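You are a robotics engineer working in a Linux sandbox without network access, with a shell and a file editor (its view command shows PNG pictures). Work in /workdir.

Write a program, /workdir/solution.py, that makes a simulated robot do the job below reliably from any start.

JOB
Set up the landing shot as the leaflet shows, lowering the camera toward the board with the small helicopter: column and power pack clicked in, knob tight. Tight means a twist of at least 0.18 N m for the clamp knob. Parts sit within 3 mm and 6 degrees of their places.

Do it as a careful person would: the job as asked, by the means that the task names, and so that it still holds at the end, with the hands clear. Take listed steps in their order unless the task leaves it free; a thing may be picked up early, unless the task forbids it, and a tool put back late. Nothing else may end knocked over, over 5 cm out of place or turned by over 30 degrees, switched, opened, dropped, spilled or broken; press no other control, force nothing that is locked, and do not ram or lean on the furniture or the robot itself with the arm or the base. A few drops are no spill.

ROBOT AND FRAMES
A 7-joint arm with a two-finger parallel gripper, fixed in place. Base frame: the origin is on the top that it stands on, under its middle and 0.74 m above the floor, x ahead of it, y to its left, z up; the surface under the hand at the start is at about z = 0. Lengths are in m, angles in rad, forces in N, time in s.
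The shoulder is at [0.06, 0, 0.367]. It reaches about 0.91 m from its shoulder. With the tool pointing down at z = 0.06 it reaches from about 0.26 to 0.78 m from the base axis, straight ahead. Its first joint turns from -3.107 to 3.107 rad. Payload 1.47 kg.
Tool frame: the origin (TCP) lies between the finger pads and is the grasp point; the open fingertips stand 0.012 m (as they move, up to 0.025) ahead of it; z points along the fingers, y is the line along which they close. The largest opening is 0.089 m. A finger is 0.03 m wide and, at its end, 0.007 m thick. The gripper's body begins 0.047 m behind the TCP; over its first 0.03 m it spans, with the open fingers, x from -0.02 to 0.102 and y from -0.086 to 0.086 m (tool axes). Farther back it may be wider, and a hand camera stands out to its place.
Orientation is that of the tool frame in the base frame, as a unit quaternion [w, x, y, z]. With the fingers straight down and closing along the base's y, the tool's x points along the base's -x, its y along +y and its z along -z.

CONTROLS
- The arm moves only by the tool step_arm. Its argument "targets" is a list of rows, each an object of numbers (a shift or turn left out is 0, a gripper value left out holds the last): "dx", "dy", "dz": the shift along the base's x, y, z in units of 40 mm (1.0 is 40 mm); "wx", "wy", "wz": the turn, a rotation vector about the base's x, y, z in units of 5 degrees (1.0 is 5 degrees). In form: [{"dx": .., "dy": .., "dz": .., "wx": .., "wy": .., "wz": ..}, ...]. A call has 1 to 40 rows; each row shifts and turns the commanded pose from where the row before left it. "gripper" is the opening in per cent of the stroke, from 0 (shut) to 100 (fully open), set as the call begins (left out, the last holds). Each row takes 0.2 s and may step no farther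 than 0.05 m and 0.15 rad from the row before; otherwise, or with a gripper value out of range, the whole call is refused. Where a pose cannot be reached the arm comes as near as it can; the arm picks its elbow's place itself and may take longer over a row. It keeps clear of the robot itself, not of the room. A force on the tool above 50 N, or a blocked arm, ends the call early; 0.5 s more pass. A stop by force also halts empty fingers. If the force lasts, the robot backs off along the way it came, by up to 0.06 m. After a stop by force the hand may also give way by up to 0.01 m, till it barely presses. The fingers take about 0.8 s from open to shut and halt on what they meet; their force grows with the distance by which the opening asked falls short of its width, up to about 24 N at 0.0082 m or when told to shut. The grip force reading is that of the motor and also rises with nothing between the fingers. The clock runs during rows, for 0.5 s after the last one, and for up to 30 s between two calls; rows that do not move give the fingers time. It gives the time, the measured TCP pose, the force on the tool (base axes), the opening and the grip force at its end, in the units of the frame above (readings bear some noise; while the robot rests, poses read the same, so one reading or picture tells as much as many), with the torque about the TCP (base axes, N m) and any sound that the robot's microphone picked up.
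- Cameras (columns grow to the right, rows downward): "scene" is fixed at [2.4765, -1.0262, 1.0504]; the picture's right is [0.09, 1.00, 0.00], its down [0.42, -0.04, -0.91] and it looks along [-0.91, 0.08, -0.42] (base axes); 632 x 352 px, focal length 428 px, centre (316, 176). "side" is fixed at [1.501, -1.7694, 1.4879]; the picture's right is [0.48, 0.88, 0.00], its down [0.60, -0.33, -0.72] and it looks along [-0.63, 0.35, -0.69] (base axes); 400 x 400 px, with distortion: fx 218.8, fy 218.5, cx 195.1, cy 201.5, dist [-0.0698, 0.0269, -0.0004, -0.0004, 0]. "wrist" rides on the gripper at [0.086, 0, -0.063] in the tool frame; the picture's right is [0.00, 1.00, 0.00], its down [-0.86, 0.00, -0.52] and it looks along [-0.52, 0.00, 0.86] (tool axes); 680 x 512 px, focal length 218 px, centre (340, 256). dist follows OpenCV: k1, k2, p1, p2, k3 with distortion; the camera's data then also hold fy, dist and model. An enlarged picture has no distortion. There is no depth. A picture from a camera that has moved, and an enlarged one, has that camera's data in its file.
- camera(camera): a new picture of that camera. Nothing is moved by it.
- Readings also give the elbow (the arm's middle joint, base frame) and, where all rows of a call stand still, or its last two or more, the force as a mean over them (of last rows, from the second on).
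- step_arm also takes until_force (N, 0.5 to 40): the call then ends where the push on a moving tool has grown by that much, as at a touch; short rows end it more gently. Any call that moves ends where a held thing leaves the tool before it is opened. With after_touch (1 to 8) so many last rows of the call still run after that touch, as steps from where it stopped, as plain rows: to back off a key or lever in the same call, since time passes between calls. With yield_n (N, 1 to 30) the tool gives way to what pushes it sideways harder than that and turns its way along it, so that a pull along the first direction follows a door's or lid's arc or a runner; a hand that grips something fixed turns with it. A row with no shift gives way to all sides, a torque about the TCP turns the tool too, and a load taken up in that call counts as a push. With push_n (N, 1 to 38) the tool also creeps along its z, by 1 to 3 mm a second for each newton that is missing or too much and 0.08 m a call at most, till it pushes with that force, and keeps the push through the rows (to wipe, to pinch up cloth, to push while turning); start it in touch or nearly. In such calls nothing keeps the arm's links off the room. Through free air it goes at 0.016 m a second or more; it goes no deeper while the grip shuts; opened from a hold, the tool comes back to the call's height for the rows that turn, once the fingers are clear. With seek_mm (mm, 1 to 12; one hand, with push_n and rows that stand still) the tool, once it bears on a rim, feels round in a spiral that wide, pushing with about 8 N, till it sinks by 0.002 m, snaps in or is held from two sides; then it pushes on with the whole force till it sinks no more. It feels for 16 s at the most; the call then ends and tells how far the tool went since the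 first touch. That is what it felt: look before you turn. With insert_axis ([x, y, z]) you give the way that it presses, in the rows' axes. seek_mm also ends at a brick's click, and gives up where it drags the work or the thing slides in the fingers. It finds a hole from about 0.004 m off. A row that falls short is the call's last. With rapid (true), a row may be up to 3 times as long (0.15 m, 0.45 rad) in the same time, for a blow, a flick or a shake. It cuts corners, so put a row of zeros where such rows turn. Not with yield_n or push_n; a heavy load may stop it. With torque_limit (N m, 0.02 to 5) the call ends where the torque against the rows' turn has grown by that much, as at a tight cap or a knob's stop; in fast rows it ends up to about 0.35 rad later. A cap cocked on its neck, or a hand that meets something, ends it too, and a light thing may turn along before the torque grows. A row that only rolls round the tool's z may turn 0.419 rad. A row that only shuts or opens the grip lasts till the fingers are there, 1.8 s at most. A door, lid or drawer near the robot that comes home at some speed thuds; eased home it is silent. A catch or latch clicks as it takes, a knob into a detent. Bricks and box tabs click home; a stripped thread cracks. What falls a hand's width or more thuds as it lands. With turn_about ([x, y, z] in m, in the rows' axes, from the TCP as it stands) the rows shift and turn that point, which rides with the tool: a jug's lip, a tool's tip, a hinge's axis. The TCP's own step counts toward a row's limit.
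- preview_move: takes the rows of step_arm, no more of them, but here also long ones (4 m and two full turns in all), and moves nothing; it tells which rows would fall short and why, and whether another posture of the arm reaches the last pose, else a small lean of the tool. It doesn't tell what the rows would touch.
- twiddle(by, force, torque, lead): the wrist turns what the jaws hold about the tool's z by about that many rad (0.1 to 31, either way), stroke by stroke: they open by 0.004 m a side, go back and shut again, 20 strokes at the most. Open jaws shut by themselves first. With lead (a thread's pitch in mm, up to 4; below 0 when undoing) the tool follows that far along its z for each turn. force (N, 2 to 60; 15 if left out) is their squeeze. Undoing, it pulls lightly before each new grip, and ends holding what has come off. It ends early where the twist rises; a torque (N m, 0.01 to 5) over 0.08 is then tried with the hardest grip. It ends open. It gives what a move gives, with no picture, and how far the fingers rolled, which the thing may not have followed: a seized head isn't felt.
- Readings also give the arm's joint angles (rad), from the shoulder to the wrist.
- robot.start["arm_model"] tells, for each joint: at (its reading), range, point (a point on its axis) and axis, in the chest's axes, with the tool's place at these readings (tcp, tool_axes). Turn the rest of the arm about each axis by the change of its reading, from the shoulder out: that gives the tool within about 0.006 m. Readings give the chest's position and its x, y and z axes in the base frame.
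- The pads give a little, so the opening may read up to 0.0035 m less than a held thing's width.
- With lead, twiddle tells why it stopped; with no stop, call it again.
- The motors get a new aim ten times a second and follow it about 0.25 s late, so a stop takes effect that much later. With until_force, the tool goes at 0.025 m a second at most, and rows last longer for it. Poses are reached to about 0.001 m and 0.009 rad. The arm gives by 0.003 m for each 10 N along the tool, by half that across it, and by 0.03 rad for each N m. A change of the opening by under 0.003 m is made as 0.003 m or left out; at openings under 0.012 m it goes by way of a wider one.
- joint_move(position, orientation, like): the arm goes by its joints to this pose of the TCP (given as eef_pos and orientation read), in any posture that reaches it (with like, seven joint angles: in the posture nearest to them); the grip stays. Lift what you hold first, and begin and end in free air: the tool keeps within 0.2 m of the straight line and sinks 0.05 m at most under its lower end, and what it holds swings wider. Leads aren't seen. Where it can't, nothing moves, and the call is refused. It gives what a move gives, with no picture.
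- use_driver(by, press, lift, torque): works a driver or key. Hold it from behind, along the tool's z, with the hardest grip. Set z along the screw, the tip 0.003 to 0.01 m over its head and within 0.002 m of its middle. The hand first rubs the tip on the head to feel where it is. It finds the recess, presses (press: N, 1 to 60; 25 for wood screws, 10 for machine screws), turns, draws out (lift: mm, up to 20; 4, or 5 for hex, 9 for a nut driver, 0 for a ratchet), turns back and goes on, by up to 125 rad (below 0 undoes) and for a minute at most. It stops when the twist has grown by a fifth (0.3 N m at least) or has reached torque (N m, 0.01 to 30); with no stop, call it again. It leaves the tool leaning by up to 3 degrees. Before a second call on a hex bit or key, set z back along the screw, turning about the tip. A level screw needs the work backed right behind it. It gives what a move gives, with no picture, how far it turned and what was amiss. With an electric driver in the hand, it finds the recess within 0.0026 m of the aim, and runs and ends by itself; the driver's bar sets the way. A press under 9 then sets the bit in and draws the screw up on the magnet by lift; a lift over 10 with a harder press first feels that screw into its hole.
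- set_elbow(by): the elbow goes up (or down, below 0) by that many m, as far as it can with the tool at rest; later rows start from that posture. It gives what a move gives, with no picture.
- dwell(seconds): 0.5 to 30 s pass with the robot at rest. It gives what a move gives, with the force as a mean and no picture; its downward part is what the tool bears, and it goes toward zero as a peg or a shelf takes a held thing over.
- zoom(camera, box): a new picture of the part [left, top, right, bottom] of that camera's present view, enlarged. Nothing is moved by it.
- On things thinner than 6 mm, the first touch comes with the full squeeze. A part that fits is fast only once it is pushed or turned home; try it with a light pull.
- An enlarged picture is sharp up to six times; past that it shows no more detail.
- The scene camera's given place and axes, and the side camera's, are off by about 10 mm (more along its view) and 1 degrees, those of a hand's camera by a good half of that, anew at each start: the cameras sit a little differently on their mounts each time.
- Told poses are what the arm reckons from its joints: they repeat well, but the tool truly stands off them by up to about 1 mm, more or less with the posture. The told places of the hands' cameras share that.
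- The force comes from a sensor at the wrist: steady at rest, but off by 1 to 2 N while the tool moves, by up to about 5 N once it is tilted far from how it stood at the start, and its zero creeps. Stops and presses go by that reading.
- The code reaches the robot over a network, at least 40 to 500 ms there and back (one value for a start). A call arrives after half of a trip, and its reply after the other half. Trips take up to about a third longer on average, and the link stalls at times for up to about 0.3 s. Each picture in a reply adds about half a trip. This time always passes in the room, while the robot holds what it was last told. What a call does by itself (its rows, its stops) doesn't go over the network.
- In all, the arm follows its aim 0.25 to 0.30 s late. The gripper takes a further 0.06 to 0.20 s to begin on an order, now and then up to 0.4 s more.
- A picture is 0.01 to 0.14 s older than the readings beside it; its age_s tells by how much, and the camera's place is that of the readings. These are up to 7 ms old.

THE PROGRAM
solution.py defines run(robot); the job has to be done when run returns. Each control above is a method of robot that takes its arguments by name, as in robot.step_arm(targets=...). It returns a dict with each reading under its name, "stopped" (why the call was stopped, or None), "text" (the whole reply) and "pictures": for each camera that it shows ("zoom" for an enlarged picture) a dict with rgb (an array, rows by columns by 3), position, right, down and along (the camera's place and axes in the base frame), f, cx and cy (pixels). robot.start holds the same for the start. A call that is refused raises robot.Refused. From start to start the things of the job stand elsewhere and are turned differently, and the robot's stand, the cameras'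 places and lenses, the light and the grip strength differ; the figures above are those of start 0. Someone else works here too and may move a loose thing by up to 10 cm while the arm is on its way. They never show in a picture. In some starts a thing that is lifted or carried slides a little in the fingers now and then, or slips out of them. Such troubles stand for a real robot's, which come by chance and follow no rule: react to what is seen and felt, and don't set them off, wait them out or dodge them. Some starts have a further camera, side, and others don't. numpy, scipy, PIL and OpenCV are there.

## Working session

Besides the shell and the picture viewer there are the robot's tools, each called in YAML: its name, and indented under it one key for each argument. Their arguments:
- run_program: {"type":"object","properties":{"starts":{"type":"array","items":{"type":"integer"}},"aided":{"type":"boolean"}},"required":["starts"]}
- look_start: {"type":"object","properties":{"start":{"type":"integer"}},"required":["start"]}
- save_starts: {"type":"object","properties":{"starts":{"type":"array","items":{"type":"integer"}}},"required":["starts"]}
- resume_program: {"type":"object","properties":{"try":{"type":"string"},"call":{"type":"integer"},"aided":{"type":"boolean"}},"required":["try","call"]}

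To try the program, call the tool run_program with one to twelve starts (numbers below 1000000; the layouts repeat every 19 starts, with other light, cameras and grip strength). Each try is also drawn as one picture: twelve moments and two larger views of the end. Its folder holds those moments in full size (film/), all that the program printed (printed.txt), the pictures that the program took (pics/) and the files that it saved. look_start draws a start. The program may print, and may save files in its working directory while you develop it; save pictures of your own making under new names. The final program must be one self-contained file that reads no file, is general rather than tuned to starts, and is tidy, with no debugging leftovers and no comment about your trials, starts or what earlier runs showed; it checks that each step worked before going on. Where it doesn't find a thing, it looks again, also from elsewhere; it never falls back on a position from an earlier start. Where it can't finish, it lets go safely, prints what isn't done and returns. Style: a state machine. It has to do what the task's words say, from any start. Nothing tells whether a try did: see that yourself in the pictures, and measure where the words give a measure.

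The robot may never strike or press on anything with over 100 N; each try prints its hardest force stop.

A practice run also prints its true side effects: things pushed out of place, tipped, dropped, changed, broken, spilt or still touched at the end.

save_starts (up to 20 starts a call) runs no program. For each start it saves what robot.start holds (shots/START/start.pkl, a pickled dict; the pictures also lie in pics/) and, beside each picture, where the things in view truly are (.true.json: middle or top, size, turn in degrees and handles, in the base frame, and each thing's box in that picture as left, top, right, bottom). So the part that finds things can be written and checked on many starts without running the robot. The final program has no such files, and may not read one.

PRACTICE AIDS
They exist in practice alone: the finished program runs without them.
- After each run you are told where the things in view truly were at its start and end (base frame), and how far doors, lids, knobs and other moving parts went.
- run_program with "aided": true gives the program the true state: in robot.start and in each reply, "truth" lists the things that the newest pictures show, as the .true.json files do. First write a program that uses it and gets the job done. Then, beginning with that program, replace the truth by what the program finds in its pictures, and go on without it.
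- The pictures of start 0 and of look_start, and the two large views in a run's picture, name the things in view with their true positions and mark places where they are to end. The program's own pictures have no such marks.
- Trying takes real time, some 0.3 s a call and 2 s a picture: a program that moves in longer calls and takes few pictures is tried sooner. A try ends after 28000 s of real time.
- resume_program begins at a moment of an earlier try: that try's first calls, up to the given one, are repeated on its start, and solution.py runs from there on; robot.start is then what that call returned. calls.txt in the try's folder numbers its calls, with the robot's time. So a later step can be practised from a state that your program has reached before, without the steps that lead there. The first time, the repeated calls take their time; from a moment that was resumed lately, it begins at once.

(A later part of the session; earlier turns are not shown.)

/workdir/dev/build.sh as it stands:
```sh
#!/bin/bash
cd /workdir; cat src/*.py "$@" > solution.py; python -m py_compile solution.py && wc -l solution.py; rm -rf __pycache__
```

```bash
cd /workdir && cat src/55_grasp.py src/60_pilot.py
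```

```text
# ------------------------------------------------------------------ grasps
BACK_OFF = shift(0, 0, -0.055)
CARRY_HEIGHT = 0.085
LEAST_SLACK = 0.008
YAWS = np.arange(12) * np.pi / 6
ATTITUDES = np.array([frame(turn(lean * np.cos(way), lean * np.sin(way), 0) @ turn(0, 0, yaw) @ turn(0, np.pi, 0))
                      for lean in (0, 0.3, 0.6, 0.9) for way in np.arange(8 if lean else 1) * np.pi / 4
                      for yaw in YAWS])
DRAGS = np.array([length * turn(0, 0, k * np.pi / 8)[:, 0] for length in (0.025, 0.045, 0.07) for k in range(16)])


def over(tools, spheres, rise=0., height=CARRY_HEIGHT):
    """The tool poses lifted by rise, and further till what rides on them is at this height."""
    lifted = np.array(tools)
    lifted[..., 2, 3] += np.maximum(rise, height - lowest(lifted, spheres))
    return lifted


def widest_opening(tool, width, boxes):
    """The roomiest opening round a part of this width with which the hand slides clear of the boxes."""
    for slack in (0.022, 0.016, 0.012):
        opening = min(width + slack, STROKE)
        if hand_gaps(tool[None], width, slack, boxes)[0] > 0.0025 and lowest(tool, hand_spheres(opening)) > 0.001:
            return opening
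    return width + LEAST_SLACK


def hand_gaps(tools, width, slack, boxes):
    """How clear of the boxes the hand stays as it slides in to these poses with some slack, and shuts."""
    if len(tools) > 1000:
        return np.concatenate([hand_gaps(some, width, slack, boxes) for some in np.array_split(tools, 2)])
    gap = clearance(carried(tools, hand_spheres(width)), boxes)
    for back in (0, 0.012, 0.03, 0.055):
        live = gap > 0
        spheres = carried(tools[live] @ shift(0, 0, -back), hand_spheres(min(width + slack, STROKE)))
        gap[live] = np.minimum(gap[live], clearance(spheres, boxes))
    return gap


class Grasps:
    """The ways to hold one part, as tool poses in its frame. A family shares a grip and an attitude."""

    def __init__(self, part, planner):
        self.part, self.planner, self.margin = part, planner, 0.0015
        self.shunned, self.used = [], []
        families = [family for grip in part.grips for family in self.families(grip) if len(family[0])]
        self.poses, self.widths, self.cost, self.depth, self.aside = map(np.concatenate, zip(*families))
        self.family = np.repeat(np.arange(len(families)), [len(family[0]) for family in families])
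        self.aside += 2.5 * np.maximum(0, 0.5 - unit(apply(self.poses, CAMERA_IN_TOOL[:3, 3]))[:, 2])
        if part is KNOB:
            self.aside[(self.poses[:, 2, 2] > -0.999) | (norm(self.poses[:, :2, 3]) > 1e-4)] = np.inf

    def families(self, grip):
        part, centre, tip = self.part, grip.points.mean((0, 1)), fingertip(grip.width)
        down = -UP if abs(grip.axis[2]) < 0.99 else np.array([1., 0, 0])
        z = unit(down - (down @ grip.axis) * grip.axis)
        upright = np.column_stack([np.cross(grip.axis, z), grip.axis, z])
        grid = np.array(list(itertools.product(np.arange(-12, 13) * 0.005, [0], np.arange(-24, 33) * 0.002)))
        flips = (0, np.pi) if part.folds == 1 or abs(grip.axis[2]) > 0.99 else (0,)
        hand = hand_spheres(grip.width)[PAD_SPHERES:]
        if part not in BOULDERS:
            hand = np.vstack([hand, hand_spheres(grip.width + 0.005)[:PAD_SPHERES]])
        for lean, flip in itertools.product(np.arange(24) * np.pi / 12, flips):
            R = upright @ turn(0, lean, 0) @ turn(0, 0, flip)
            spots = (grip.points - centre) @ R
            low, high = spots.min((0, 1)) - (0.015, 0, 0), spots.max((0, 1)) + (0.015, 0, 0.033)
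            ends = grid[((grid > low) & (grid < high))[:, ::2].all(1)]
            aside, behind = (ends[:, None, None, k] - spots[..., k] for k in (0, 2))
            inside = np.minimum(0.015 - np.abs(aside), np.minimum(behind, 0.033 - behind)).min(2)
            held = np.clip(1 + (inside - grip.margin) / 0.003, 0, 1)
            cover = held.sum(1)
            good = np.nonzero((cover >= grip.share * cover.max()) & (held.max(1) == 1))[0]
            contact = held[good] @ spots.mean(1) / cover[good, None]
            lever = norm((contact - (part.balance - centre) @ R)[:, ::2])
            cost = (0.8 * (1 - cover[good] / cover.max()) + part.weight * lever / 0.06
                    + 20 * np.abs(contact[:, 0] - ends[good, 0]) + 10 * np.abs(ends[good, 2] - contact[:, 2] - 0.012))
            poses = np.tile(frame(R), (len(good), 1, 1))
            poses[:, :3, 3] = centre + (ends[good] - (0, 0, tip)) @ R.T
            rows = [np.nonzero(ends[good, 2] == depth)[0] for depth in np.unique(ends[good, 2])]
            order = np.unique([row[k] for row in rows for k in (0, cost[row].argmin(), len(row) // 2, -1)])
            order = order[clearance(carried(poses[order], hand), part.boxes) > 0.002]
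            off_axis = norm((centre + contact[order] @ R.T)[:, :2]) * (part.bearer is not None)
            makeshift = inside[good[order]].max(1) < grip.firm
            yield (poses[order], np.full(len(order), grip.width), cost[order] + grip.cost + 1.5 * makeshift,
                   ends[good[order], 2], np.where(makeshift, np.inf, 25 * off_axis))

    def only(self, pose, width):
        """The one grasp that the hand has."""
        hold = copy.copy(self)
        hold.poses, hold.widths, hold.margin, hold.shunned = pose[None], np.array([width]), 0., []
        hold.cost, hold.depth, hold.aside, hold.family = np.zeros((4, 1), int)
        return hold

    def over_table(self, poses, rows=slice(None)):
        """Tool poses (grasp, pose) for the part at these poses, and their costs with only the table in the way."""
        tools, widths = poses @ self.poses[rows, None], self.widths[rows, None]
        lean = np.arccos(np.clip(-tools[..., 2, 2], -1, 1))
        cost = np.where(lean < 1.62, 0.7 * lean ** 2 + 2 * np.abs(tools[..., 2, 1]), np.inf)
        for width in np.unique(widths):
            live = np.nonzero((lean < 1.62) & (widths == width))
            height = np.minimum(*(lowest(tools[live], hand_spheres(width + slack)) for slack in (0, 0.02)))
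            cost[live] += np.where(height > 0.8 * self.margin, np.maximum(0, 0.5 - height / 0.006), np.inf)
        return tools, cost

    def rate(self, poses, boxes, rise, wanted=True):
        """The cost of each wanted grasp (rows) with the part at each pose (columns); infinite where the hand
        or the arm can't slide in, shut and lift the part by rise."""
        rows = np.nonzero(np.broadcast_to(wanted, len(self.poses)))[0]
        tools, cost = self.over_table(poses, rows)
        for width in np.unique(self.widths[rows]):
            i, j = np.nonzero(np.isfinite(cost) & (self.widths[rows, None] == width))
            gap = hand_gaps(tools[i, j], width, LEAST_SLACK, boxes)
            cost[i, j] += np.where(gap > self.margin, 1.5 * np.maximum(0, 1 - gap / 0.009) ** 2, np.inf)
        i, j = np.nonzero(np.isfinite(cost))
        tools, cost, i = tools[i, j], cost[i, j], rows[i]
        costs = np.full((len(self.poses), len(poses)), np.inf)
        if len(i):
            group = np.unique(self.family[i] * len(poses) + j, return_inverse=True)[1]
            order = np.lexsort((self.depth[i], group))
            first = np.searchsorted(group[order], np.arange(group.max() + 1))
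            shallow, deep = order[first], order[np.r_[first[1:], len(order)] - 1]
            strain = self.postures(tools[deep], boxes, rise)[1][group]
            shallow = shallow[np.isinf(strain[shallow])]
            if len(shallow):
                strain[shallow] = self.postures(tools[shallow], boxes, rise)[1]
            for T in self.shunned:
                like = np.abs(tools[:, :3, :3] - T[:3, :3]).max((1, 2)) < 0.3
                cost += 1.5 * (like & (norm(tools[:, :3, 3] - T[:3, 3]) < 0.06))
            costs[i, j] = cost + strain
        return costs

    def postures(self, tools, boxes, rise, order=1, near=None):
        """Postures and costs for sliding in to these tool poses and lifting, or in the opposite order."""
        backed, hand = tools @ BACK_OFF, hand_spheres(0.05)
        track = [over(backed, hand), backed, tools, over(tools, hand, rise)]
        return self.planner.postures(np.stack(track[::order], 1), boxes, near)

    def ways_down(self):
        """Poses in which to let go of the part on the table, from each of which it settles in one of its stances;
        for each that stance's index, and for each grasp (rows) and pose (columns) the best twin and its cost."""
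        part, poses, settles, twins, costs = self.part, [], [], [], []
        for k, stance in enumerate(part.stances):
            for way, tilt in [(0, 0), *itertools.product(np.arange(8) * np.pi / 4, (0.3, 0.55))]:
                axis = turn(0, 0, way)[:, 0]
                if not tilt or part.rights_itself(turn(*(tilt + 0.1) * axis) @ stance[:3, :3], stance):
                    poses.append(part.set_on_table(turn(*tilt * axis) @ stance[:3, :3]))
                    cost = self.over_table(poses[-1] @ part.twins)[1]
                    settles.append(k)
                    twins.append(cost.argmin(1).astype(np.int8))
                    costs.append((cost.min(1) + 5 * tilt).astype(np.float32))
        return poses, np.array(settles), np.transpose(twins), np.transpose(costs)

    def least_cost(self, scene, *gone):
        """The cost of the easiest grasp of the part where it lies, if some other parts were gone."""
        part = self.part
        return (self.rate(scene.parts[part] @ part.twins, scene.boxes(part, *gone), 0.06).min(1) + self.cost).min()

    def plan(self, scene, to_table=False, regrasp=1.6):
        """The best grasp of the part, as its index and the part's twin that it is for, and the pose on the
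        table at which to set the part down, if it is to go there or can't well be taken straight home; or None."""
        part, then = self.part, scene.at_turn_of(self.part) if to_table else scene
        here, boxes = scene.parts[part], scene.boxes(part)
        pick = self.rate(here @ part.twins, boxes, 0.06)
        finish = self.rate(then.home(part) @ part.twins, then.boxes(part), part.depth + 0.03, np.isfinite(self.aside))
        finish = finish.min(1) + self.aside
        _, settles, _, down = self.ways_down
        settled, after = np.searchsorted(settles, settles), self.cost + finish
        risk = 0.6 * (settles > 0) + 0.1 * settles
        for way in self.used:
            risk += 0.4 * (np.arange(len(settles)) == way) + 0.6 * (settles == settles[way]) * (settles > 0)
        for _ in range(3):
            by_table = down + np.float32(regrasp + risk + (down + np.float32(after)[:, None]).min(0)[settled])
            after = self.cost + np.minimum(finish, by_table.min(1))
        onward = np.column_stack([by_table, np.float32(finish + (np.inf if to_table else 0))])
        spots, in_the_way = scene.free_spots(part, here[:3, 3]), boxes + then.boxes(part) * to_table
        for attempt in itertools.count():
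            total = pick.min(1) + self.cost + onward.min(1)
            best = total.argmin()
            if np.isinf(total[best]):
                return None
            twin, way = pick[best].argmin(), onward[best].argmin()
            family = np.nonzero(self.family == self.family[best])[0]
            tools = here @ part.twins[twin] @ self.poses[family]
            for farther in (0, 0.004):
                tools[:, :2, 3] += farther * unit(tools[:, :2, 3])
                pick[family[np.isinf(self.postures(tools, boxes, 0.06)[1])], twin] = np.inf
            if np.isfinite(pick[best, twin]):
                if way == len(settles):
                    return best, part.twins[twin], None
                stage = self.stage(best, way, settled[way], after, in_the_way, spots)
                if stage is not None:
                    self.used.append(way)
                    return best, part.twins[twin], stage
                onward[family if attempt < 20 else slice(None), way] = np.inf

    def stage(self, grasp, way, settled, after, boxes, spots):
        """Where the part is best let go from a grasp in one of the ways down, to be taken anew once it has settled."""
        (rests, _, twin_for, down), twins, best = self.ways_down, self.part.twins, (np.inf, None)
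        useful = down[:, settled] + after < (down[:, settled] + after).min() + 0.7
        for rank, spot in enumerate(spots):
            places = np.array([flat(*spot[:2], yaw) for yaw in YAWS])
            poses = places @ rests[way] @ twins[twin_for[grasp, way]]
            put = self.rate(poses, boxes, 0.06, np.arange(len(after)) == grasp)[grasp]
            take = [self.rate(places @ rests[settled] @ twins[k], boxes, 0.06, useful & (twin_for[:, settled] == k))
                    for k in np.unique(twin_for[useful, settled])]
            body = clearance(carried(poses, self.part.spheres), boxes)
            cost = put + (np.min(take, 0) + after[:, None]).min(0) + 0.2 * rank
            cost += np.where(body > 0.012, -10 * body, np.inf)
            if cost.min() < best[0]:
                best = (cost.min(), poses[cost.argmin()])
        return best[1]

    def plan_drag(self, scene, near):
        """A way to draw the part to where it can be grasped, with the shut fingertips on its top:
        the tool's pose on it, the posture to come in with and the move; or None."""
        part, hand, boxes, then = self.part, hand_spheres(0), scene.boxes(self.part), copy.copy(scene)
        body, pads = carried(scene.parts[part], part.spheres), apply(ATTITUDES, hand[:PAD_SPHERES, :3])
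        top, tools = body[body[:, 2] > body[:, 2].max() - 0.003, :3].mean(0), ATTITUDES.copy()
        tools[:, :3, 3] = top - pads[np.arange(len(pads)), pads[..., 2].argmin(1)]
        tools = tools[hand_gaps(tools, 0, 0, boxes) > 0.005]
        paths = carried(np.array([np.linspace(np.eye(4), shift(*move), 8) for move in DRAGS]), body)
        gaps, rims = clearance(paths, boxes), clearance(paths, placed(scene.board, RIM_BOXES))
        cost = 15 * norm(DRAGS) - 50 * gaps[:, -1] + 300 * np.maximum(0, np.minimum(0, rims[:, 0]) - rims.min(1))
        cost += self.planner.random.uniform(0, 0.4, len(cost))
        free, now = gaps.min(1) > np.minimum(0, gaps[:, 0]) - 0.002, self.least_cost(scene)
        for move in DRAGS[free][cost[free].argsort()]:
            ends = shift(*move) @ tools
            gap = np.minimum(hand_gaps(ends, 0, 0, boxes), hand_gaps((tools + ends) / 2, 0, 0, boxes))
            then.parts = {**scene.parts, part: shift(*move) @ scene.parts[part]}
            if (gap > 0.005).any() and self.least_cost(then) < now - 0.5:
                track = [over(tools @ BACK_OFF, hand), tools @ BACK_OFF, tools, ends, ends @ BACK_OFF]
                q, strain = self.planner.postures(np.stack(track, 1), boxes, near)
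                strain += np.where(gap > 0.005, tools[:, 2, 2] + 3 * np.maximum(0, 1 - gap / 0.02), np.inf)
                if np.isfinite(strain.min()):
                    return tools[strain.argmin()], q[strain.argmin()], move
        return None


# --------------------------------------------------------------- the scene
class Scene:
    """What is known of the table, and the floor above which the hand is safe from what is not known."""

    def __init__(self):
        self.board = self.leaflet = None
        self.parts, self.lost_at, self.floor = {}, {}, 0.29
        self.order, self.done, self.fast, self.unsure = list(PARTS), set(), set(), set()
        self.spots = np.array([(x, y, 0.) for x in np.arange(-0.8, 0.8, 0.025) for y in np.arange(-0.8, 0.8, 0.025)])
        self.is_table = np.zeros(len(self.spots), bool)

    def boxes(self, *but):
        boxes = list(STAND_BOXES)
        if self.board is not None:
            boxes += placed(self.board, BOARD_BOXES + WALL_BOXES)
            if self.leaflet is None:
                boxes += placed(self.board, [box(640, 300, 0, 280, 0, 270)])
        if self.leaflet is not None:
            boxes += placed(self.leaflet, LEAFLET_BOXES)
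        return boxes + [b for part, T in self.parts.items() if part not in but for b in placed(T, part.boxes)]

    def bodies(self, but=None):
        fixed = [(STAND, np.eye(4)), (BOARD, self.board), (LEAFLET, self.leaflet)]
        loose = [(part.shape, T) for part, T in self.parts.items() if part is not but]
        return [(shape, T) for shape, T in fixed + loose if T is not None]

    def home(self, part):
        """Where the leaflet puts a part, going by where its bearer is."""
        return levelled((self.board if part.bearer is None else self.parts[part.bearer]) @ part.seat)

    def at_turn_of(self, part):
        """The scene as it will be once the parts before this one are in their places."""
        scene = copy.copy(self)
        scene.parts = dict(self.parts)
        for earlier in self.order[:self.order.index(part)]:
            scene.parts[earlier] = scene.home(earlier)
        return scene

    def put_off(self, part, till):
        """If a part is done, undo that and give it a new turn after another."""
        if part in self.done:
            self.done.remove(part)
            self.order.remove(part)
            self.order.insert(self.order.index(till) + 1, part)

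    def rests(self, part):
        """The ways in which a part may lie where it is thought to be: on the ground, or in or on its seat up the rig."""
        if lowest(self.parts[part], part.spheres) < 0.1:
            return part.rests
        level = self.home(part)[2, 3] - GROUND / 1000
        cocked = [(0.4, part.set_on_table(turn(*0.5 * axis))) for axis in np.eye(3)[:2]]
        ways = [(0, part.rests[0]), (0.5, part.rests[0]), *cocked, *((1, rest) for rest in part.rests)]
        return [shift(0, 0, level + share * part.depth) @ rest for share, rest in ways]

    def ground_under(self, points):
        """The spots on the board or the table under points."""
        on_board = np.abs(apply(inv(self.board), points)[..., :2]) < BOARD_BOXES[0][1][:2] - 0.004
        return points * (1, 1, 0) + GROUND / 1000 * UP * on_board.all(-1, keepdims=True)

    def is_taken(self, point):
        """Whether a point lies within a known part, the robot's stand or the leaflet."""
        boxes = STAND_BOXES + [b for part, T in self.parts.items() for b in placed(T, part.boxes)]
        boxes += [] if self.leaflet is None else placed(self.leaflet, LEAFLET_BOXES[:1])
        return clearance(np.array([[*point, 0.]]), boxes) < 0.002

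    def lose(self, part):
        if part not in self.fast:
            self.lost_at[part] = apply(self.parts.pop(part), part.shape.middle)
            self.done.discard(part)
            self.unsure.discard(part)

    def missing(self):
        return [part for part in PARTS if part not in self.parts]

    def map_table(self, view):
        uv = view.project(self.spots)
        seen = view.contains(uv)
        self.is_table[seen] |= view.colours['table'][tuple(uv[seen].astype(int).T[::-1])]

    def free_spots(self, part, near):
        """Roomy places on the table for a part, within easy reach and not far from near, the best first."""
        outside, edges = self.spots[~self.is_table], ConvexHull(self.spots[self.is_table, :2]).equations
        to_edge = -(self.spots[:, :2] @ edges[:, :2].T + edges[:, 2]).max(1)
        inland = to_edge > 0.04 + norm(part.shape.v - part.balance).max()
        spots = np.array([spot for spot in self.spots[inland & (np.abs(norm(self.spots) - 0.48) < 0.17)]
                          if norm(outside - spot).min() > 0.045]).reshape(-1, 3)
        ball = np.column_stack([spots + (0, 0, 0.02), np.full(len(spots), part.shape.radius + 0.03)])
        cost = -40 * clearance(ball[:, None], self.boxes(part)) + 4 * np.abs(norm(spots) - 0.48) + norm(spots - near)
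        best = []
        for spot in spots[np.argsort(cost)]:
            if all(norm(spot - other) > 0.09 for other in best):
                best.append(spot)
        return best[:4]


# ------------------------------------------------------------ moving about
class Pilot:
    """Takes the hand, and what it holds, through the free space of the scene."""

    def __init__(self, robot, scene):
        self.arm, self.planner, self.scene = Arm(robot), Planner(robot.start), scene
        self.held = self.in_hand = self.anchor = self.support = self.sag = self.grip = None
        self.handled = set()

    def load(self):
        """Spheres round the hand and what it holds, also where that may sag to."""
        down, sags = -self.arm.pose[2, :3], () if self.held is None else {0, self.sag}
        held = [carried(shift(*sag * down) @ self.in_hand, self.held.spheres) for sag in sags]
        return np.vstack([hand_spheres(self.arm.width), *held])

    def travel(self, T, q):
        """Go by the joints to the pose T in a posture like q, in legs short enough to run as planned."""
        kin = self.planner.kin
        q = kin.inverse(T, q)[0][0]
        legs = self.planner.route(self.arm.q, q, self.scene.boxes(), self.load(), self.scene.floor, self.is_holding())
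        here = self.arm.q
        while legs:
            way = kin.forward(np.linspace(here, legs[0], 11))[0]
            path = way[:, :3, 3]
            if (norm(path - np.linspace(path[0], path[-1], 11)).max() < 0.1
                    and path[:, 2].min() > min(path[0, 2], path[-1, 2]) - 0.03):
                try:
                    self.arm.swing_to(way[-1] if len(legs) > 1 else T, legs[0])
                    here = legs.pop(0)
                    continue
                except Refusal:
                    if np.abs(legs[0] - here).max() < 0.1:
                        raise
            legs.insert(0, (here + legs[0]) / 2)

    def face(self, point, distance, slant, unlike=()):
        """Bring the camera to see the point from about this far and this far off the vertical,
        with the hand turned otherwise than in the poses unlike."""
        boxes = self.scene.boxes()
        for scale in (1, 1.25, 1.6, 2.2):
            poses = ATTITUDES.copy()
            aim = apply(self.arm.mount, scale * distance * unit(np.array([0, -0.3, 1])))
            poses[:, :3, 3] = point - poses[:, :3, :3] @ aim
            rays = unit(apply(poses, self.arm.mount[:3, 3]) - point)
            cost = 2 * np.abs(np.arccos(rays[:, 2]) - slant)
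            for T in unlike:
                cost += 0.6 * np.maximum(0, 1.4 - Rot.from_matrix(poses[:, :3, :3] @ T[:3, :3].T).magnitude())
                cost += 1.5 * np.maximum(0, 0.45 - norm(poses[:, 2, :3] - T[2, :3]))
            sight = point + rays[:, None] * np.linspace(0.05, scale * distance, 12)[:, None]
            cost += 2 * (clearance(np.dstack([sight, np.full(sight.shape[:2], 0.01)]), boxes) < 0)
            load = self.load()
            free = (clearance(carried(poses, load), boxes) > 0.025) & (lowest(poses, load) > self.scene.floor)
            if free.any():
                q, strain = self.planner.postures(poses[free, None], boxes, self.arm.q)
                best = np.argmin(strain + cost[free])
                if strain[best] + cost[free][best] < 1.5 * scale:
                    return self.travel(poses[free][best], q[best])
        raise Trouble('no place to look from')

    def above(self, T, rise=0., height=CARRY_HEIGHT):
        """The tool pose lifted by rise and to this height, or to where it has most room if something is overhead."""
        way = np.linspace(T, over(T, self.load(), rise, height), 20)
        gaps = clearance(carried(way, self.load()), self.scene.boxes())
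        blocked = np.nonzero(gaps < np.minimum(0, np.maximum.accumulate(gaps) - 0.004))[0]
        return way[gaps[:blocked[0]].argmax() if len(blocked) else -1]

    def rise(self, least=0.):
        """Go straight up to carrying height."""
        top = self.above(self.arm.aim, least)
        if top[2, 3] > self.arm.aim[2, 3] + 0.002:
            self.arm.go_to(top, 0.012)

    def slide_to(self, T):
        """Move the open hand in to a pose, minding any touch."""
        if not self.arm.move_to(T, 0.005, until_force=5) and not self.arm.move_to(T, 0.002, until_force=5):
            if norm(T[:3, 3] - self.arm.pose[:3, 3]) > 0.003:
                raise Trouble('the hand met something')

    def take(self, part, width, makeshift):
        """Shut the fingers on a part that should be this wide between them."""
        self.arm.set_opening(0)
        self.handled.add(part)
        if abs(self.arm.width + 0.0005 - width) > 0.004:
            self.arm.set_opening(max(width, self.arm.width) + LEAST_SLACK)
            raise Trouble(f'the fingers missed the {part.name}')
        self.held, self.in_hand = part, inv(self.arm.pose) @ self.scene.parts.pop(part)
        lever = self.arm.pose[:2, :3] @ (apply(self.in_hand, part.balance) - (0, 0, fingertip(width) - 0.008))
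        self.anchor, self.support, self.sag, self.grip = self.in_hand, 0., 1.5 * norm(lever) * makeshift, self.arm.width

    def is_holding(self):
        return self.held is not None and self.arm.width > 0.004

    def has_lost_grip(self):
        """Whether the fingers have shut further than they can on the faces that they took."""
        return self.grip - self.arm.width > (0.01 if self.held in BOULDERS else 0.004)

    def lift_out(self):
        """Raise the held part clear of whatever is under it."""
        for _ in range(5):
            self.rise(0.012)
            if clearance(carried(self.arm.pose, self.load()), self.scene.boxes()) > 0.01:
                break

    def back_out(self):
        """Draw the empty hand back if it is among things, and rise."""
        hand = carried(self.arm.pose, self.load())
        if min(clearance(hand, self.scene.boxes()), lowest(np.eye(4), hand) - 0.03) < 0.015:
            self.arm.move_to(self.arm.aim @ BACK_OFF, 0.008, until_force=15)
        self.rise()

    def lower(self, level, force):
        """Take the tool down toward a level till it meets this force; gives how far above the level it stays."""
        arm = self.arm
        arm.move_by(-(arm.aim[2, 3] - level + 0.005) * UP, step=0.002, until_force=force)
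        return arm.pose[2, 3] - level

    def release(self, T):
        """Let go of the held part at the pose T, slide back from it and rise."""
        arm, part = self.arm, self.held
        arm.set_opening(widest_opening(arm.pose, arm.width + 0.0015, self.scene.boxes()))
        self.scene.parts[part], self.held = T, None
        arm.go_to(arm.aim @ BACK_OFF, 0.008)
        self.rise()

    def let_down(self):
        """Lower the held part till it rests on something, and leave it there."""
        arm = self.arm
        self.lower(arm.aim[2, 3] - lowest(arm.aim, hand_spheres(arm.width)) + 0.008, 3)
        self.release(arm.pose @ self.in_hand)
```

```bash
cd /workdir && cat src/70_spotter.py src/20_parts.py; cat dev/sub.py dev/mk.sh
```

```text
# ----------------------------------------------------------- keeping track
LIKELY, POSSIBLE = 0.45, 0.33
# How far a held part may stray, in the tool's axes: with its faces flat on the pads, or held by points and edges
FLAT_HOLD, POINT_HOLD = (0.0007, 0.0004, 0.0007, 0.006, 0.015, 0.006), (0.001, 0.001, 0.0005, 0.015, 0.015, 0.08)
FLAT_SLIDE, POINT_SLIDE = (0.006, 0.0004, 0.006, 0.01, 0.2, 0.01), (0.006, 0.002, 0.006, 0.1, 0.2, 0.1)
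SLIDES = [(x, 0, z, 0, angle, 0) for x, z in ((0, 0), (0, 0.008), (0.008, 0.004), (-0.008, 0.004))
          for angle in (0, 0.15, -0.15, 0.3, -0.3)]
SWINGS = [(0, 0, z, 0, way * angle, 0) for z in (0, 0.008) for way in (1, -1) for angle in np.arange(0.45, 1.6, 0.15)]
NUDGES = [shift(0.002 * x, 0.002 * y, 0) for x, y in ((1, 0), (0, 1), (-1, 0), (0, -1))]


class Spotter:
    """Keeps the scene, and the pose of what the hand holds, true to what the hand camera sees."""

    def __init__(self, pilot):
        self.pilot, self.arm, self.scene = pilot, pilot.arm, pilot.scene

    def scan(self, thorough=False):
        """From one wide picture, forget the parts that have left their places and look for the missing ones."""
        scene, view = self.scene, self.arm.look()
        scene.map_table(view)
        for part, T in list(scene.parts.items()):
            if has_left(part, T, view, scene.bodies(part)):
                scene.lose(part)
        for colour in dict.fromkeys(part.colour for part in scene.missing()):
            for spot in list(strangers(view, scene.bodies(), colour))[:5]:
                wanted = [part for part in scene.missing() if part.colour == colour]
                if wanted and not scene.is_taken(spot + 0.015 * UP):
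                    self.identify(wanted, scene.ground_under(spot), thorough)

    def identify(self, parts, spot, thorough):
        """Enter in the scene the one of these parts that lies near a spot, if any does."""
        scene, found = self.scene, []
        view = self.arm.look(spot[None] + 0.02 * UP, max(part.shape.radius for part in parts) + 0.045)
        for part in parts:
            any_way = thorough or part in self.pilot.handled
            stances = part.rests if any_way else part.stances[:2 if part in (COLUMN, PACK) else 1]
            reach = 0.065 if part.shape.radius > 0.04 else 0.035
            T, rated = locate(part, [view], scene, spot, reach, stances, any_way)
            if rated > (POSSIBLE if any_way else LIKELY) and not scene.is_taken(apply(T, part.balance)):
                found.append((rated, part, T, any_way))
        if found:
            _, part, T, any_way = max(found, key=lambda entry: entry[0])
            scene.parts[part] = T
            if any_way:
                scene.unsure.add(part)

    def relocate(self, part, views, stances=()):
        """Measure a part anew where it was last seen, or forget it if it isn't about there."""
        scene, old = self.scene, self.scene.parts[part]
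        spot = scene.ground_under(apply(old, part.balance))
        T, rated = locate(part, views, scene, spot, 0.02, [shift(*-spot) @ old, *stances], bool(stances),
                          [] if stances else [old])
        if rated > LIKELY or rated > POSSIBLE and (stances or part.is_near(T, old)):
            scene.parts[part] = part.turned_like(T, old)
        else:
            scene.lose(part)

    def examine(self):
        """Measure the parts that may lie any way round, from three sides."""
        while self.scene.unsure:
            part, views = self.scene.unsure.pop(), []
            middle = apply(self.scene.parts[part], part.shape.middle)
            for _ in range(3):
                self.pilot.face(middle, 0.2, 0.55, [view.tool for view in views])
                views.append(self.arm.look(middle[None], part.shape.radius + 0.03))
            self.relocate(part, views, self.scene.rests(part))

    def measure_held(self, view):
        """Find how the held part sits between the fingers: near where it was gripped, unless it has slid."""
        pilot, tool = self.pilot, self.arm.pose
        if pilot.has_lost_grip():
            raise Trouble(f'the {pilot.held.name} has slipped')
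        part, gripped, pivot = pilot.held, tool @ pilot.anchor, tool @ shift(0, 0, 0.008)
        firm, loose = POINT_HOLD if part in BOULDERS else FLAT_HOLD, POINT_SLIDE if part in SCENERY else FLAT_SLIDE

        def fitted(guess, sigma):
            return fit(part.shape, guess, [view], sigma, 0.005, self.scene.bodies(), pivot)

        T, support = fitted(gripped, firm)
        for slides in (SLIDES if support < max(0.55, pilot.support - 0.06) else SLIDES[:1], SWINGS):
            guesses = [pivot @ twist(np.array(slide)) @ inv(pivot) @ gripped for slide in slides]
            slid, better = best_fit(fitted(guess, loose) for guess in guesses)
            if better > support + (0.12 if slides is SWINGS else 0.04):
                T, support, pilot.anchor = slid, better, inv(tool) @ part.turned_like(slid, gripped)
            if support > 0.5:
                break
        if support < 0.4:
            raise Trouble(f'the {part.name} does not show in the hand')
        pilot.in_hand, pilot.support = inv(tool) @ part.turned_like(T, gripped), support

    def measure_seat(self, part, view, held=()):
        """Where a part's home appears in a view, or None if its bearer doesn't show."""
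        scene, bearer, home = self.scene, part.bearer, self.scene.home(part)
        shape, T = (BOARD_CLOSE, scene.board) if bearer is None else (bearer.shape, scene.parts[bearer])
        others = [body for body in scene.bodies(bearer) if body[0] is not BOARD] + list(held)
        tilt, yaw = {BRACKET: (0.01, 0.02), CAMERA: (0.01, 0.03), COLUMN: (0.002, 0.01)}.get(bearer, (0.002, 0.003))
        sigma = np.array([0.002, 0.002, 0.0005, tilt, tilt, yaw])
        mouth = shift(*home[:3, 3] + part.depth * UP)
        seen, support = fit(shape, T, [view], sigma, 0.004, others, mouth)
        for nudge in NUDGES if 0 < support < 0.6 else ():
            other, better = fit(shape, T @ nudge, [view], sigma, 0.002, others, mouth)
            if better > support + 0.06:
                seen, support = other, better
        return levelled(seen @ part.seat) if support > 0.48 else None

    def measure_placed(self, parts, point, distance, sides):
        """Look at placed parts from several sides and enter where they are, forgetting those that don't show."""
        scene, tried, views = self.scene, [], {part: [] for part in parts}
        homes = {part: scene.home(part) for part in parts}
        for _ in range(sides):
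            self.pilot.face(point, distance, 0.65, tried)
            tried.append(self.arm.pose)
            for part in parts:
                view = self.arm.look(apply(scene.parts[part], part.shape.v), 0.022)
                seat = self.measure_seat(part, view)
                if seat is not None:
                    view.pose = shift(*(homes[part] - seat)[:3, 3]) @ view.pose
                views[part].append(view)
        for part in parts:
            old, sigma = scene.parts[part], np.array([0.004, 0.004, 0.002, 0.03, 0.03, 0.15])
            T, support = fit(part.shape, old, views[part], sigma, 0.006, scene.bodies(part))
            scene.parts[part] = part.turned_like(T if support > LIKELY else old, homes[part])
            if support <= LIKELY:
                scene.lose(part)


# --------------------------------------------------------------- the parts
ROUND = 24


class Grip:
    """Two opposite sides for the pads, given in mm: the closing axis, their distance and points between them
    (or pairs of facing points on them), of which the pads must cover a share with a margin. With less
    margin than firm the grip is a makeshift, which only serves to move or turn the part on the table."""

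    def __init__(self, axis, width, points, share=0.3, margin=3., firm=0., cost=0.):
        self.axis, self.share, self.cost = np.array(axis, float), share, cost
        self.width, self.margin, self.firm = width / 1000, margin / 1000, firm / 1000
        self.points = np.reshape(points, (len(points), -1, 3))[::1 + len(points) // 80] / 1000


def corner_grips(one, other, points):
    """The grips across the corners of a block with these two sides."""
    diagonals = np.add(one, other), np.subtract(one, other)
    return [Grip(unit(diagonal), norm(diagonal), points, margin=4.5, firm=np.inf) for diagonal in diagonals]


def patch(xs, ys, zs):
    """A grid of points over these three spans."""
    return list(itertools.product(*(np.linspace(a, b, 1 + int((b - a) / 2.5)) for a, b in (xs, ys, zs))))


class Part:
    """A part's model and what the leaflet asks of it.

    Its frame is at the middle of its foot. It sits at the offset seat from the part that bears it (or
    from the board), goes in by depth, looks the same in folds turns about its z, has its weight (N)
    at balance and stands on the points of its hull (by default its shape's). Lengths are given in mm.
    """

    def __init__(self, name, shape, boxes, grips, colour, seat, depth, folds, weight, balance, bearer=None, hull=None):
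        self.name, self.shape, self.boxes, self.grips, self.colour = name, shape, boxes, grips, colour
        self.seat, self.depth, self.bearer = shift(*np.array(seat) / 1000), depth / 1000, bearer
        self.folds, self.weight, self.balance = folds, weight, np.array(balance) / 1000
        self.hull = shape.v if hull is None else hull / 1000
        self.twins = np.array([flat(0, 0, 2 * np.pi * k / folds) for k in range(folds)])
        cells = np.unique(np.round(shape.points / 0.008), axis=0, return_index=True)[1]
        self.spheres = np.column_stack([shape.points[cells], np.full(len(cells), 0.002)])
        self.stances, self.rests = self.find_stances(0.0015), self.find_stances(-0.0035)

    def find_stances(self, least):
        """The poses on a table with its balance point this far within its foot: upright, then the steadiest."""
        v, found = self.hull - self.balance, []
        for normal in np.unique(np.round(ConvexHull(v).equations[:, :3], 4), axis=0):
            R = Rot.align_vectors([-UP], [normal])[0].as_matrix()
            points = v @ R.T
            foot = ConvexHull(points[points[:, 2] < points[:, 2].min() + 0.0004, :2], qhull_options='QJ')
            found.append((-foot.equations[:, 2].max(), R))
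        kept = [np.eye(3)]
        for margin, R in sorted(found, key=lambda entry: -entry[0]):
            if margin > least and all((self.twins[:, :3, :3] @ R[2] @ other[2]).max() < 0.96 for other in kept):
                kept.append(R)
        return [self.set_on_table(R) for R in kept]

    def set_on_table(self, R):
        """The pose with this attitude in which it touches the table, with its balance point over the origin."""
        return frame(R, (*-R[:2] @ self.balance, -(self.hull @ R[2]).min()))

    def rights_itself(self, R, stance):
        """Whether the part, let go in this attitude, rolls into this stance."""
        v, up = self.hull - self.balance, R[2]
        for _ in range(80):
            foot = v[(v @ up).argmin()]
            up = unit(up + 0.015 * unit(foot - (foot @ up) * up))
        return (self.twins[:, :3, :3] @ up @ stance[2, :3]).max() > 0.98

    def turned_like(self, T, like):
        """Of the poses that look the same as T, the one nearest to like."""
        yaw, step = yaw_of(inv(T) @ like), 2 * np.pi / self.folds
        return T @ flat(0, 0, yaw if self.folds == ROUND else step * round(yaw / step))

    def is_near(self, T, other):
        """Whether the part lies much the same in two poses."""
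        return norm(apply(self.turned_like(T, other), self.shape.v) - apply(other, self.shape.v)).max() < 0.007


def boulder(name, corners, flats, colour, crater, balance):
    """A boulder also rests on flats, each given as the way up and the height of its middle when it does.
    It is gripped where its outermost points face each other, with the pads well past both, and rather not
    across its length, where it tends to turn."""
    hull, grips = np.array(corners), []
    for *up, height in flats:
        hull += np.outer(np.maximum(0, ((0, 0, 15) - hull) @ unit(np.array(up)) - height), unit(np.array(up)))
    hull[:, 2] = np.maximum(hull[:, 2], 0)
    points = 1000 * Shape(lump(hull, core=(0, 0, 14))).points
    for rise, count in ((0, 18), (0.4, 9), (-0.4, 9), (0.8, 6), (-0.8, 6), (1.2, 3), (-1.2, 3), (np.pi / 2, 1)):
        for axis in (turn(0, 0, k * np.pi / count) @ turn(0, rise, 0)[:, 0] for k in range(count)):
            along = points @ axis
            near, far = points[along < along.min() + 1.5], points[along > along.max() - 1.5]
            pairs = np.array(list(itertools.product(near, far)))
            pairs = pairs[unit(pairs[:, 1] - pairs[:, 0]) @ axis > 0.96]
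            if len(pairs):
                width = np.ptp(along) - 1.5
                grips.append(Grip(axis, width, pairs, share=0, margin=4.5, firm=6.5, cost=0.12 * max(0, width - 38)))
    boxes = [box(*np.ptp(points[:, :2], axis=0), 0, points[:, 2].max())]
    shape = Shape(lump(corners, core=(0, 0, 14)), crease=3)
    return Part(name, shape, boxes, grips, colour, (*crater, GROUND), 7, 1, 0.8, balance, hull=hull)


def helicopter_shape():
    solids = [block(27.4, 27.4, 15, 40), post(4.8, 40, 65, n=12), block(29.5, 29.5, 65, 69.5)]
    for a, b in itertools.product((-1, 1), repeat=2):
        solids += [post(3.4, 0, 4, 24.1 * a, 24.1 * b, 12), rod((24.1 * a, 24.1 * b, 4), (17 * a, 17 * b, 35), 1.5)]
    blade = [(x, side * y, z) for x, y in ((5, 3.5), (20.6, 6.6), (62.7, 2.4)) for side in (-1, 1) for z in (-0.6, 0.6)]
    solids += [turned(lump(blade), 0, 0, yaw + half, to=(0, 0, z))
               for yaw, z in ((0.175, 48.8), (-0.175, 57.7)) for half in (0, np.pi)]
    return Shape(*solids, spacing=3., crease=1.)


def camera_shape():
    profile = [(44 - 6 * (1 - np.sin(a)), 3 * (1 - np.cos(a))) for a in np.arange(4) * np.pi / 6]
    rings = [(side, 33 + z) for side, z in profile] + [(side, 67 - z) for side, z in profile[::-1]]
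    rim = [(38, 28, 67), (38, 28, 75), (33.6, 23.6, 75), (30.6, 20.6, 73.5), (30.6, 20.6, 67)]
    return Shape(post(13.8, 0, 33), loft([rounded_square(side, max(side / 2 - 19, 0.2), z) for side, z in rings]),
                 loft([square(*ring) for ring in rim], hollow=True))


X, Y = (1, 0, 0), (0, 1, 0)
BLACK_BOULDER = boulder('black boulder', [
    (-5.7, -13.3, 0), (18.9, 0.4, 0), (1, -17.2, 0.4), (6.8, 10.3, 0.5), (17.5, -3.6, 0.5), (18.5, -3.1, 0.7),
    (-9.6, 13.2, 0.8), (17, 3.4, 1.3), (-1.1, -17.6, 1.9), (7.3, 10.9, 2.3), (-10, -10.3, 3.1), (-8.7, -12.5, 3.5),
    (-3.1, -16.9, 3.7), (-13, -5.2, 4), (-13.9, -8, 5.2), (-1.1, -18.5, 5.7), (19.5, 4.3, 6.7), (-16.3, 6, 6.8),
    (-16.5, 7.6, 8.1), (-18.5, -4.2, 8.7), (-4.8, -17.5, 9.2), (-15.1, -12.1, 10.1), (-20, 1.4, 10.5),
    (1.3, -18.6, 10.8), (-20.1, -6.9, 11), (-0.1, -18.8, 11), (-5.6, 15.1, 13.7), (-11.8, -16.3, 14.5),
    (-15.1, -14.1, 15.4), (-21.3, -8.5, 16), (-9.3, -17.6, 16.8), (-13.2, -14.8, 16.9), (-19.1, -10.6, 17.3),
    (-2.4, -18.4, 17.4), (-20.6, -6.7, 17.5), (-6.3, -16.6, 19.4), (5.4, -17.1, 20.5), (-3.6, 17.4, 20.8),
    (-17.4, 5.3, 21.8), (10, 16.3, 22.5), (-1.3, 17.5, 22.7), (5.6, -15.8, 23.1), (9.5, -14.2, 23.3), (-5, 16.7, 23.4),
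    (20.5, 10.2, 24.4), (17.7, 11.3, 25.2), (6.8, 15.9, 25.4), (11.4, -12.5, 25.4), (20.6, 8.9, 25.5),
    (-10.8, 11.2, 25.6), (18.3, 8.8, 26.9), (17.7, -7, 27.2), (18.5, 2.8, 29), (3.1, 11.5, 29.1), (18, -3.2, 30),
    (10.3, 8.1, 30.6)],
    [(0.275, 0.253, -0.928, 10.2), (-0.17, -0.96, 0.23, 14.2), (-0.76, 0.65, 0.02, 16.2), (0.64, -0.77, -0.03, 16.2)],
    'dark', BLACK_CRATER, (1, -0.2, 13.8))
WHITE_BOULDER = boulder('white boulder', [
    (-2.7, -4, 0), (2.2, 11.7, 0), (9.4, 10.6, 0), (4.8, 11.4, 0.4), (14.4, 6.3, 0.5), (19.2, -6.5, 0.5),
    (11.8, -13.2, 0.6), (11.6, 10, 0.7), (-17.2, 10.3, 0.8), (5.4, 14.1, 0.8), (14.5, -12.2, 0.8), (-12.8, -11, 0.9),
    (21, -1.9, 1), (15.3, 7.2, 1.5), (-5.1, -9.3, 3), (-19, 11.8, 4.3), (21.4, 1.5, 4.3), (-11.9, -13.9, 4.6),
    (21.2, 1.5, 4.7), (20.1, -7.2, 5.5), (9.7, 17.2, 5.6), (2.6, 16, 5.8), (3.7, 17.3, 6.3), (19, 5.3, 6.8),
    (-1.8, -18.2, 8.4), (-14.6, -10.4, 8.6), (3.4, -19, 9), (15.6, 15.7, 10.6), (13.6, -15.1, 11.1),
    (-16.8, 16.4, 12.2), (-20.8, 13.7, 13.3), (16.9, 14.8, 14.2), (-13.8, -8.2, 14.5), (-18.7, 16.1, 14.6),
    (17, -10.8, 15.7), (-16.8, -2.6, 15.8), (17.7, -9.5, 16.9), (17, -8.2, 19), (14.4, 8.6, 22.3), (14.2, 11.4, 22.5),
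    (-19.6, 12.3, 23.3), (3, -12.1, 23.7), (12.1, 9.6, 24.2), (-18.2, 10.5, 25.3), (13.1, -5.5, 26.6),
    (-6.6, 11.6, 27), (-16.7, 11.6, 27.1), (-6.5, 11.3, 27.3), (13.6, -0.3, 27.5), (-10.9, 5.4, 27.7),
    (-13.4, 9, 28.1), (12.1, -4.7, 28.1), (-10.6, 9.1, 28.2), (1.7, -8.5, 28.4), (-6.2, 1.6, 29.9),
    (3.3, -6.1, 30.8)],
    [(0.66, 0.56, -0.5, 10.2), (-0.165, 0.965, -0.205, 14.2), (-0.04, -0.95, -0.31, 14.2), (-0.94, -0.09, -0.32, 16.2)],
    'pale', WHITE_CRATER, (0.9, 1.5, 12.4))
HELICOPTER = Part(
    'helicopter', helicopter_shape(),
    [box(27.4, 27.4, 15, 26), box(42, 42, 26, 40), box(127, 27, 47, 59), box(29.5, 29.5, 40, 69.5),
     *(box(10, 10, 0, 26, x, y) for x, y in itertools.product((-22.6, 22.6), repeat=2))],
    [Grip(Y, 29.5, patch((-14, 14), (0, 0), (65, 69)), 0.7), Grip(X, 29.5, patch((0, 0), (-14, 14), (65, 69)), 0.7),
     *corner_grips((29.5, 0, 0), (0, 29.5, 0), [(0, 0, 67)]),
     Grip(UP, 54.5, patch((-12, 12), (-12, 12), (42, 42)), firm=np.inf),
     Grip(X, 27.4, patch((0, 0), (-12, 12), (15, 26)), firm=np.inf),
     Grip(Y, 27.4, patch((-12, 12), (0, 0), (15, 26)), firm=np.inf)],
    'dark', (*LANDING_RING, GROUND), 7, 2, 0.8, (0, 0, 35))
COLUMN = Part(
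    'column', Shape(loft([square(33, 33, 0), square(36, 36, 1.5), square(36, 36, 43)]), block(22, 22, 43, 140),
                    block(14, 14, 140, 155), post(3.9, 155, 172, n=16)),
    [box(36, 36, 0, 43), box(22, 22, 43, 140), box(14, 14, 140, 172)],
    [Grip(X, 22, patch((0, 0), (-10, 10), (48, 138)), 0.6), Grip(X, 36, patch((0, 0), (-17, 17), (3, 42)), 0.2),
     *corner_grips((36, 0, 0), (0, 0, 43), patch((0, 0), (-17, 17), (21.5, 21.5)))],
    'pale', (*SOCKET, GROUND), 41, 4, 3.2, (0, 0, 57))
BRACKET = Part(
    'bracket', Shape(loft([square(s, s, z) for s, z in ((28.6, 0), (28.6, 18), (14.6, 18), (14.6, 0))], hollow=True),
                     block(17.7, 65.3, 0, 18, 0, -46.95),
                     tube([(27, 0), (27, 18), (22.5, 18), (20.4, 16), (20.4, 0)], 0, -105)),
    [box(28.6, 28.6, 0, 18), box(17.7, 70, 0, 18, 0, -47), drum(27, 0, 18, 0, -105)],
    [Grip(X, 28.6, patch((0, 0), (-14, 14), (1, 17))), Grip(X, 17.7, patch((0, 0), (-76, -16), (1, 17))),
     Grip(UP, 18, patch((-8, 8), (-76, -16), (9, 9))),
     *corner_grips((28.6, 0, 0), (0, 28.6, 0), patch((0, 0), (0, 0), (1, 17))),
     *(Grip(turn(0, 0, yaw)[:, 0], 54, patch((0, 0), (-105, -105), (1, 17)), 0.5, firm=np.inf, cost=1 + yaw ** 4)
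       for yaw in (-1, -0.65, 0, 0.65, 1))],
    'blue', (0, 0, 140), 32, 1, 0.6, (0, -58, 9), COLUMN)
KNOB = Part(
    'knob', Shape(tube([(16, 0), (16, 18), (4.3, 18), (4.3, 1), (5.6, 0)])), [drum(16, 0, 18)],
    [Grip(X, 32, patch((0, 0), (0, 0), (1, 17))), Grip(UP, 18, patch((-11, 11), (-11, 11), (9, 9)))],
    'red', (0, 0, 18), 14, ROUND, 0.4, (0, 0, 9), BRACKET)
LAMP = Part(
    'lamp', Shape(tube([(19.5, 0), (19.5, 22.5), (26, 22.5), (26, 34), (16.45, 34), (14.4, 32.4), (14.4, 0)])),
    [drum(19.5, 0, 22), drum(26, 22, 34)],
    [Grip(X, 52, patch((0, 0), (0, 0), (23.5, 33.5)), 0.4), Grip(X, 39, patch((0, 0), (0, 0), (1, 22)), 0.5)],
    'pale', (0, -105, -4), 22, ROUND, 0.3, (0, 0, 22), BRACKET)
CAMERA = Part(
    'camera', camera_shape(), [drum(13.8, 0, 33), box(44, 44, 33, 67), box(38, 28, 67, 75)],
    [Grip(X, 44, patch((0, 0), (-19, 19), (36, 64))), Grip(Y, 44, patch((-19, 19), (0, 0), (36, 64))),
     *(Grip(axis, 27.6, patch((0, 0), (0, 0), (2, 31)), firm=np.inf) for axis in (X, Y)),
     *(Grip(turn(0, 0, yaw)[:, 0], 27.6, patch((0, 0), (0, 0), (2, 31)), 0.7, 4.5, np.inf, cost=2)
       for yaw in np.radians([30, 60, 120, 150]))],
    'dark', (0, 0, 2), 32, 2, 0.9, (0, 0, 42), LAMP)
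PACK = Part(
    'power pack', Shape(loft([square(27, 17, 0), square(30, 20, 1.5), square(30, 20, 26)]), spacing=1.2),
    [box(30, 20, 0, 26)],
    [Grip(X, 30, patch((0, 0), (-9, 9), (2, 25))), Grip(Y, 20, patch((-14, 14), (0, 0), (2, 25))),
     Grip(UP, 26, patch((-13, 13), (-8, 8), (13, 13))),
     *corner_grips((30, 0, 0), (0, 0, 26), patch((0, 0), (-9, 9), (13, 13))),
     *corner_grips((30, 0, 0), (0, 20, 0), patch((0, 0), (0, 0), (2, 25))),
     *corner_grips((0, 20, 0), (0, 0, 26), patch((-14, 14), (0, 0), (13, 13)))],
    'yellow', (0, 0, 66.5), 8.5, 2, 0.3, (0, 0, 13), CAMERA)
BOULDERS = [BLACK_BOULDER, WHITE_BOULDER]
SCENERY = [*BOULDERS, HELICOPTER]
PARTS = [*SCENERY, COLUMN, BRACKET, KNOB, LAMP, CAMERA, PACK]
def sub(f,a,b,n=1):
    f='/workdir/src/'+f if not f.startswith('/') else f
    s=open(f).read(); assert s.count(a)==n,(f,a,s.count(a)); open(f,'w').write(s.replace(a,b))
#!/bin/bash
# mk.sh [stop-state|-] [state pickle] [extra.py]
cd /workdir; rm -f /tmp/opt.py; touch /tmp/opt.py
[ -n "$1" ] && [ "$1" != - ] && echo "DEV['stop']='$1'" >> /tmp/opt.py
[ -n "$2" ] && [ "$2" != - ] && python -c "
import base64,zlib,os,sys
f='$2'; print('DEV[\"resume\"]=(%r,%r)'%(os.path.basename(f)[:-3],base64.b64encode(zlib.compress(open(f,'rb').read())).decode()))" >> /tmp/opt.py
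dev/build.sh dev/log.py /tmp/opt.py $3
```

```bash
cd /workdir && (timeout 550 python dev/sim.py 0 10 > /tmp/s1.txt 2>&1 & timeout 550 python dev/sim.py 10 19 > /tmp/s2.txt 2>&1; wait); cat /tmp/s1.txt /tmp/s2.txt
```

```text
  0 ok   tries 9  58
  1 ok   tries 9  47
  2 ok   tries 11  72
  3 ok   tries 10  45
  4 ok   tries 10  54
  5 ok   tries 11  73
  6 ok   tries 11  46
  7 ok   tries 10  45
  8 ok   tries 9  45
  9 ok   tries 9  42
 10 ok   tries 10  59
 11 ok   tries 9  64
 12 ok   tries 10  43
 13 ok   tries 11  51
 14 ok   tries 9  44
 15 ok   tries 10  49
 16 ok   tries 10  51
 17 ok   tries 9  49
 18 ok   tries 12  69
```

```bash
cd /workdir && dev/mk.sh - runs/059_start15/s234_choose_knob.pk; ls runs/059_start7/s28* runs/059_start0/s46*; cat dev/tr.sh
```

```text
2285 solution.py
runs/059_start0/s468_choose_power-pack.pk
runs/059_start0/s468_recover_power-pack.pk
runs/059_start0/s469_choose_power-pack.pk
runs/059_start0/s469_survey_power-pack.pk
runs/059_start7/s281_choose_knob.pk
runs/059_start7/s281_recover_knob.pk
runs/059_start7/s282_choose_knob.pk
runs/059_start7/s282_survey_knob.pk
#!/bin/bash
# tr.sh run [from-pattern] [v]
f=$(ls -d /workdir/runs/$1*/trace.txt | head -1)
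if [ -n "$3" ]; then awk "/$2/,0" $f | cut -c1-230; else awk "/${2:-==}/,0" $f | awk '!/^   #/ || /stopped|heard|push_n|twiddle/' | grep -v -E "^== (choose|check|release|approach|pick|carry|align)|locate.*survey" | cut -c1-200; fi
```

resume_program:
  try: "059_start15"
  call: 234
  aided: true

```text
start 15: the program ran to its end; ended at 1187 s after 334 calls; force stops 0; side effects: none; picture: runs/062_start15/film.png
truly, at the start (base frame, m): black boulder middle [0.315, 0.054, 0.015], turned 56.0 degrees; white boulder middle [0.106, 0.259, 0.015], turned 84.0 degrees; small helicopter middle [0.248, 0.178, 0.035], turned 132.0 degrees; camera bracket middle [0.742, 0.355, 0.009], turned 67.0 degrees; ring lamp middle [0.65, 0.074, 0.017], turned 88.0 degrees; descent camera middle [0.616, 0.191, 0.038], turned -113.0 degrees; column middle [0.231, 0.389, 0.015], turned -134.0 degrees; clamp knob middle [0.449, 0.135, 0.009], turned 109.0 degrees; power pack middle [0.778, 0.251, 0.01], turned -119.0 degrees
truly, at the end (base frame, m): black boulder middle [0.334, 0.25, 0.033], turned 0.0 degrees; white boulder middle [0.508, 0.306, 0.033], turned 1.0 degrees; small helicopter middle [0.42, 0.264, 0.053], turned 0.0 degrees; camera bracket middle [0.42, 0.311, 0.167], turned 0.0 degrees; ring lamp middle [0.42, 0.266, 0.171], turned 112.0 degrees; descent camera middle [0.42, 0.266, 0.194], turned -180.0 degrees; column middle [0.42, 0.37, 0.104], turned 180.0 degrees; clamp knob middle [0.42, 0.37, 0.185], turned 141.0 degrees; power pack middle [0.42, 0.266, 0.236], turned 179.0 degrees; camera rig leaflet middle [0.407, 0.568, 0.133], turned 0.0 degrees
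The landing shot is set up.
end t 1185.1 calls 567 cpu 232 troubles 2
```

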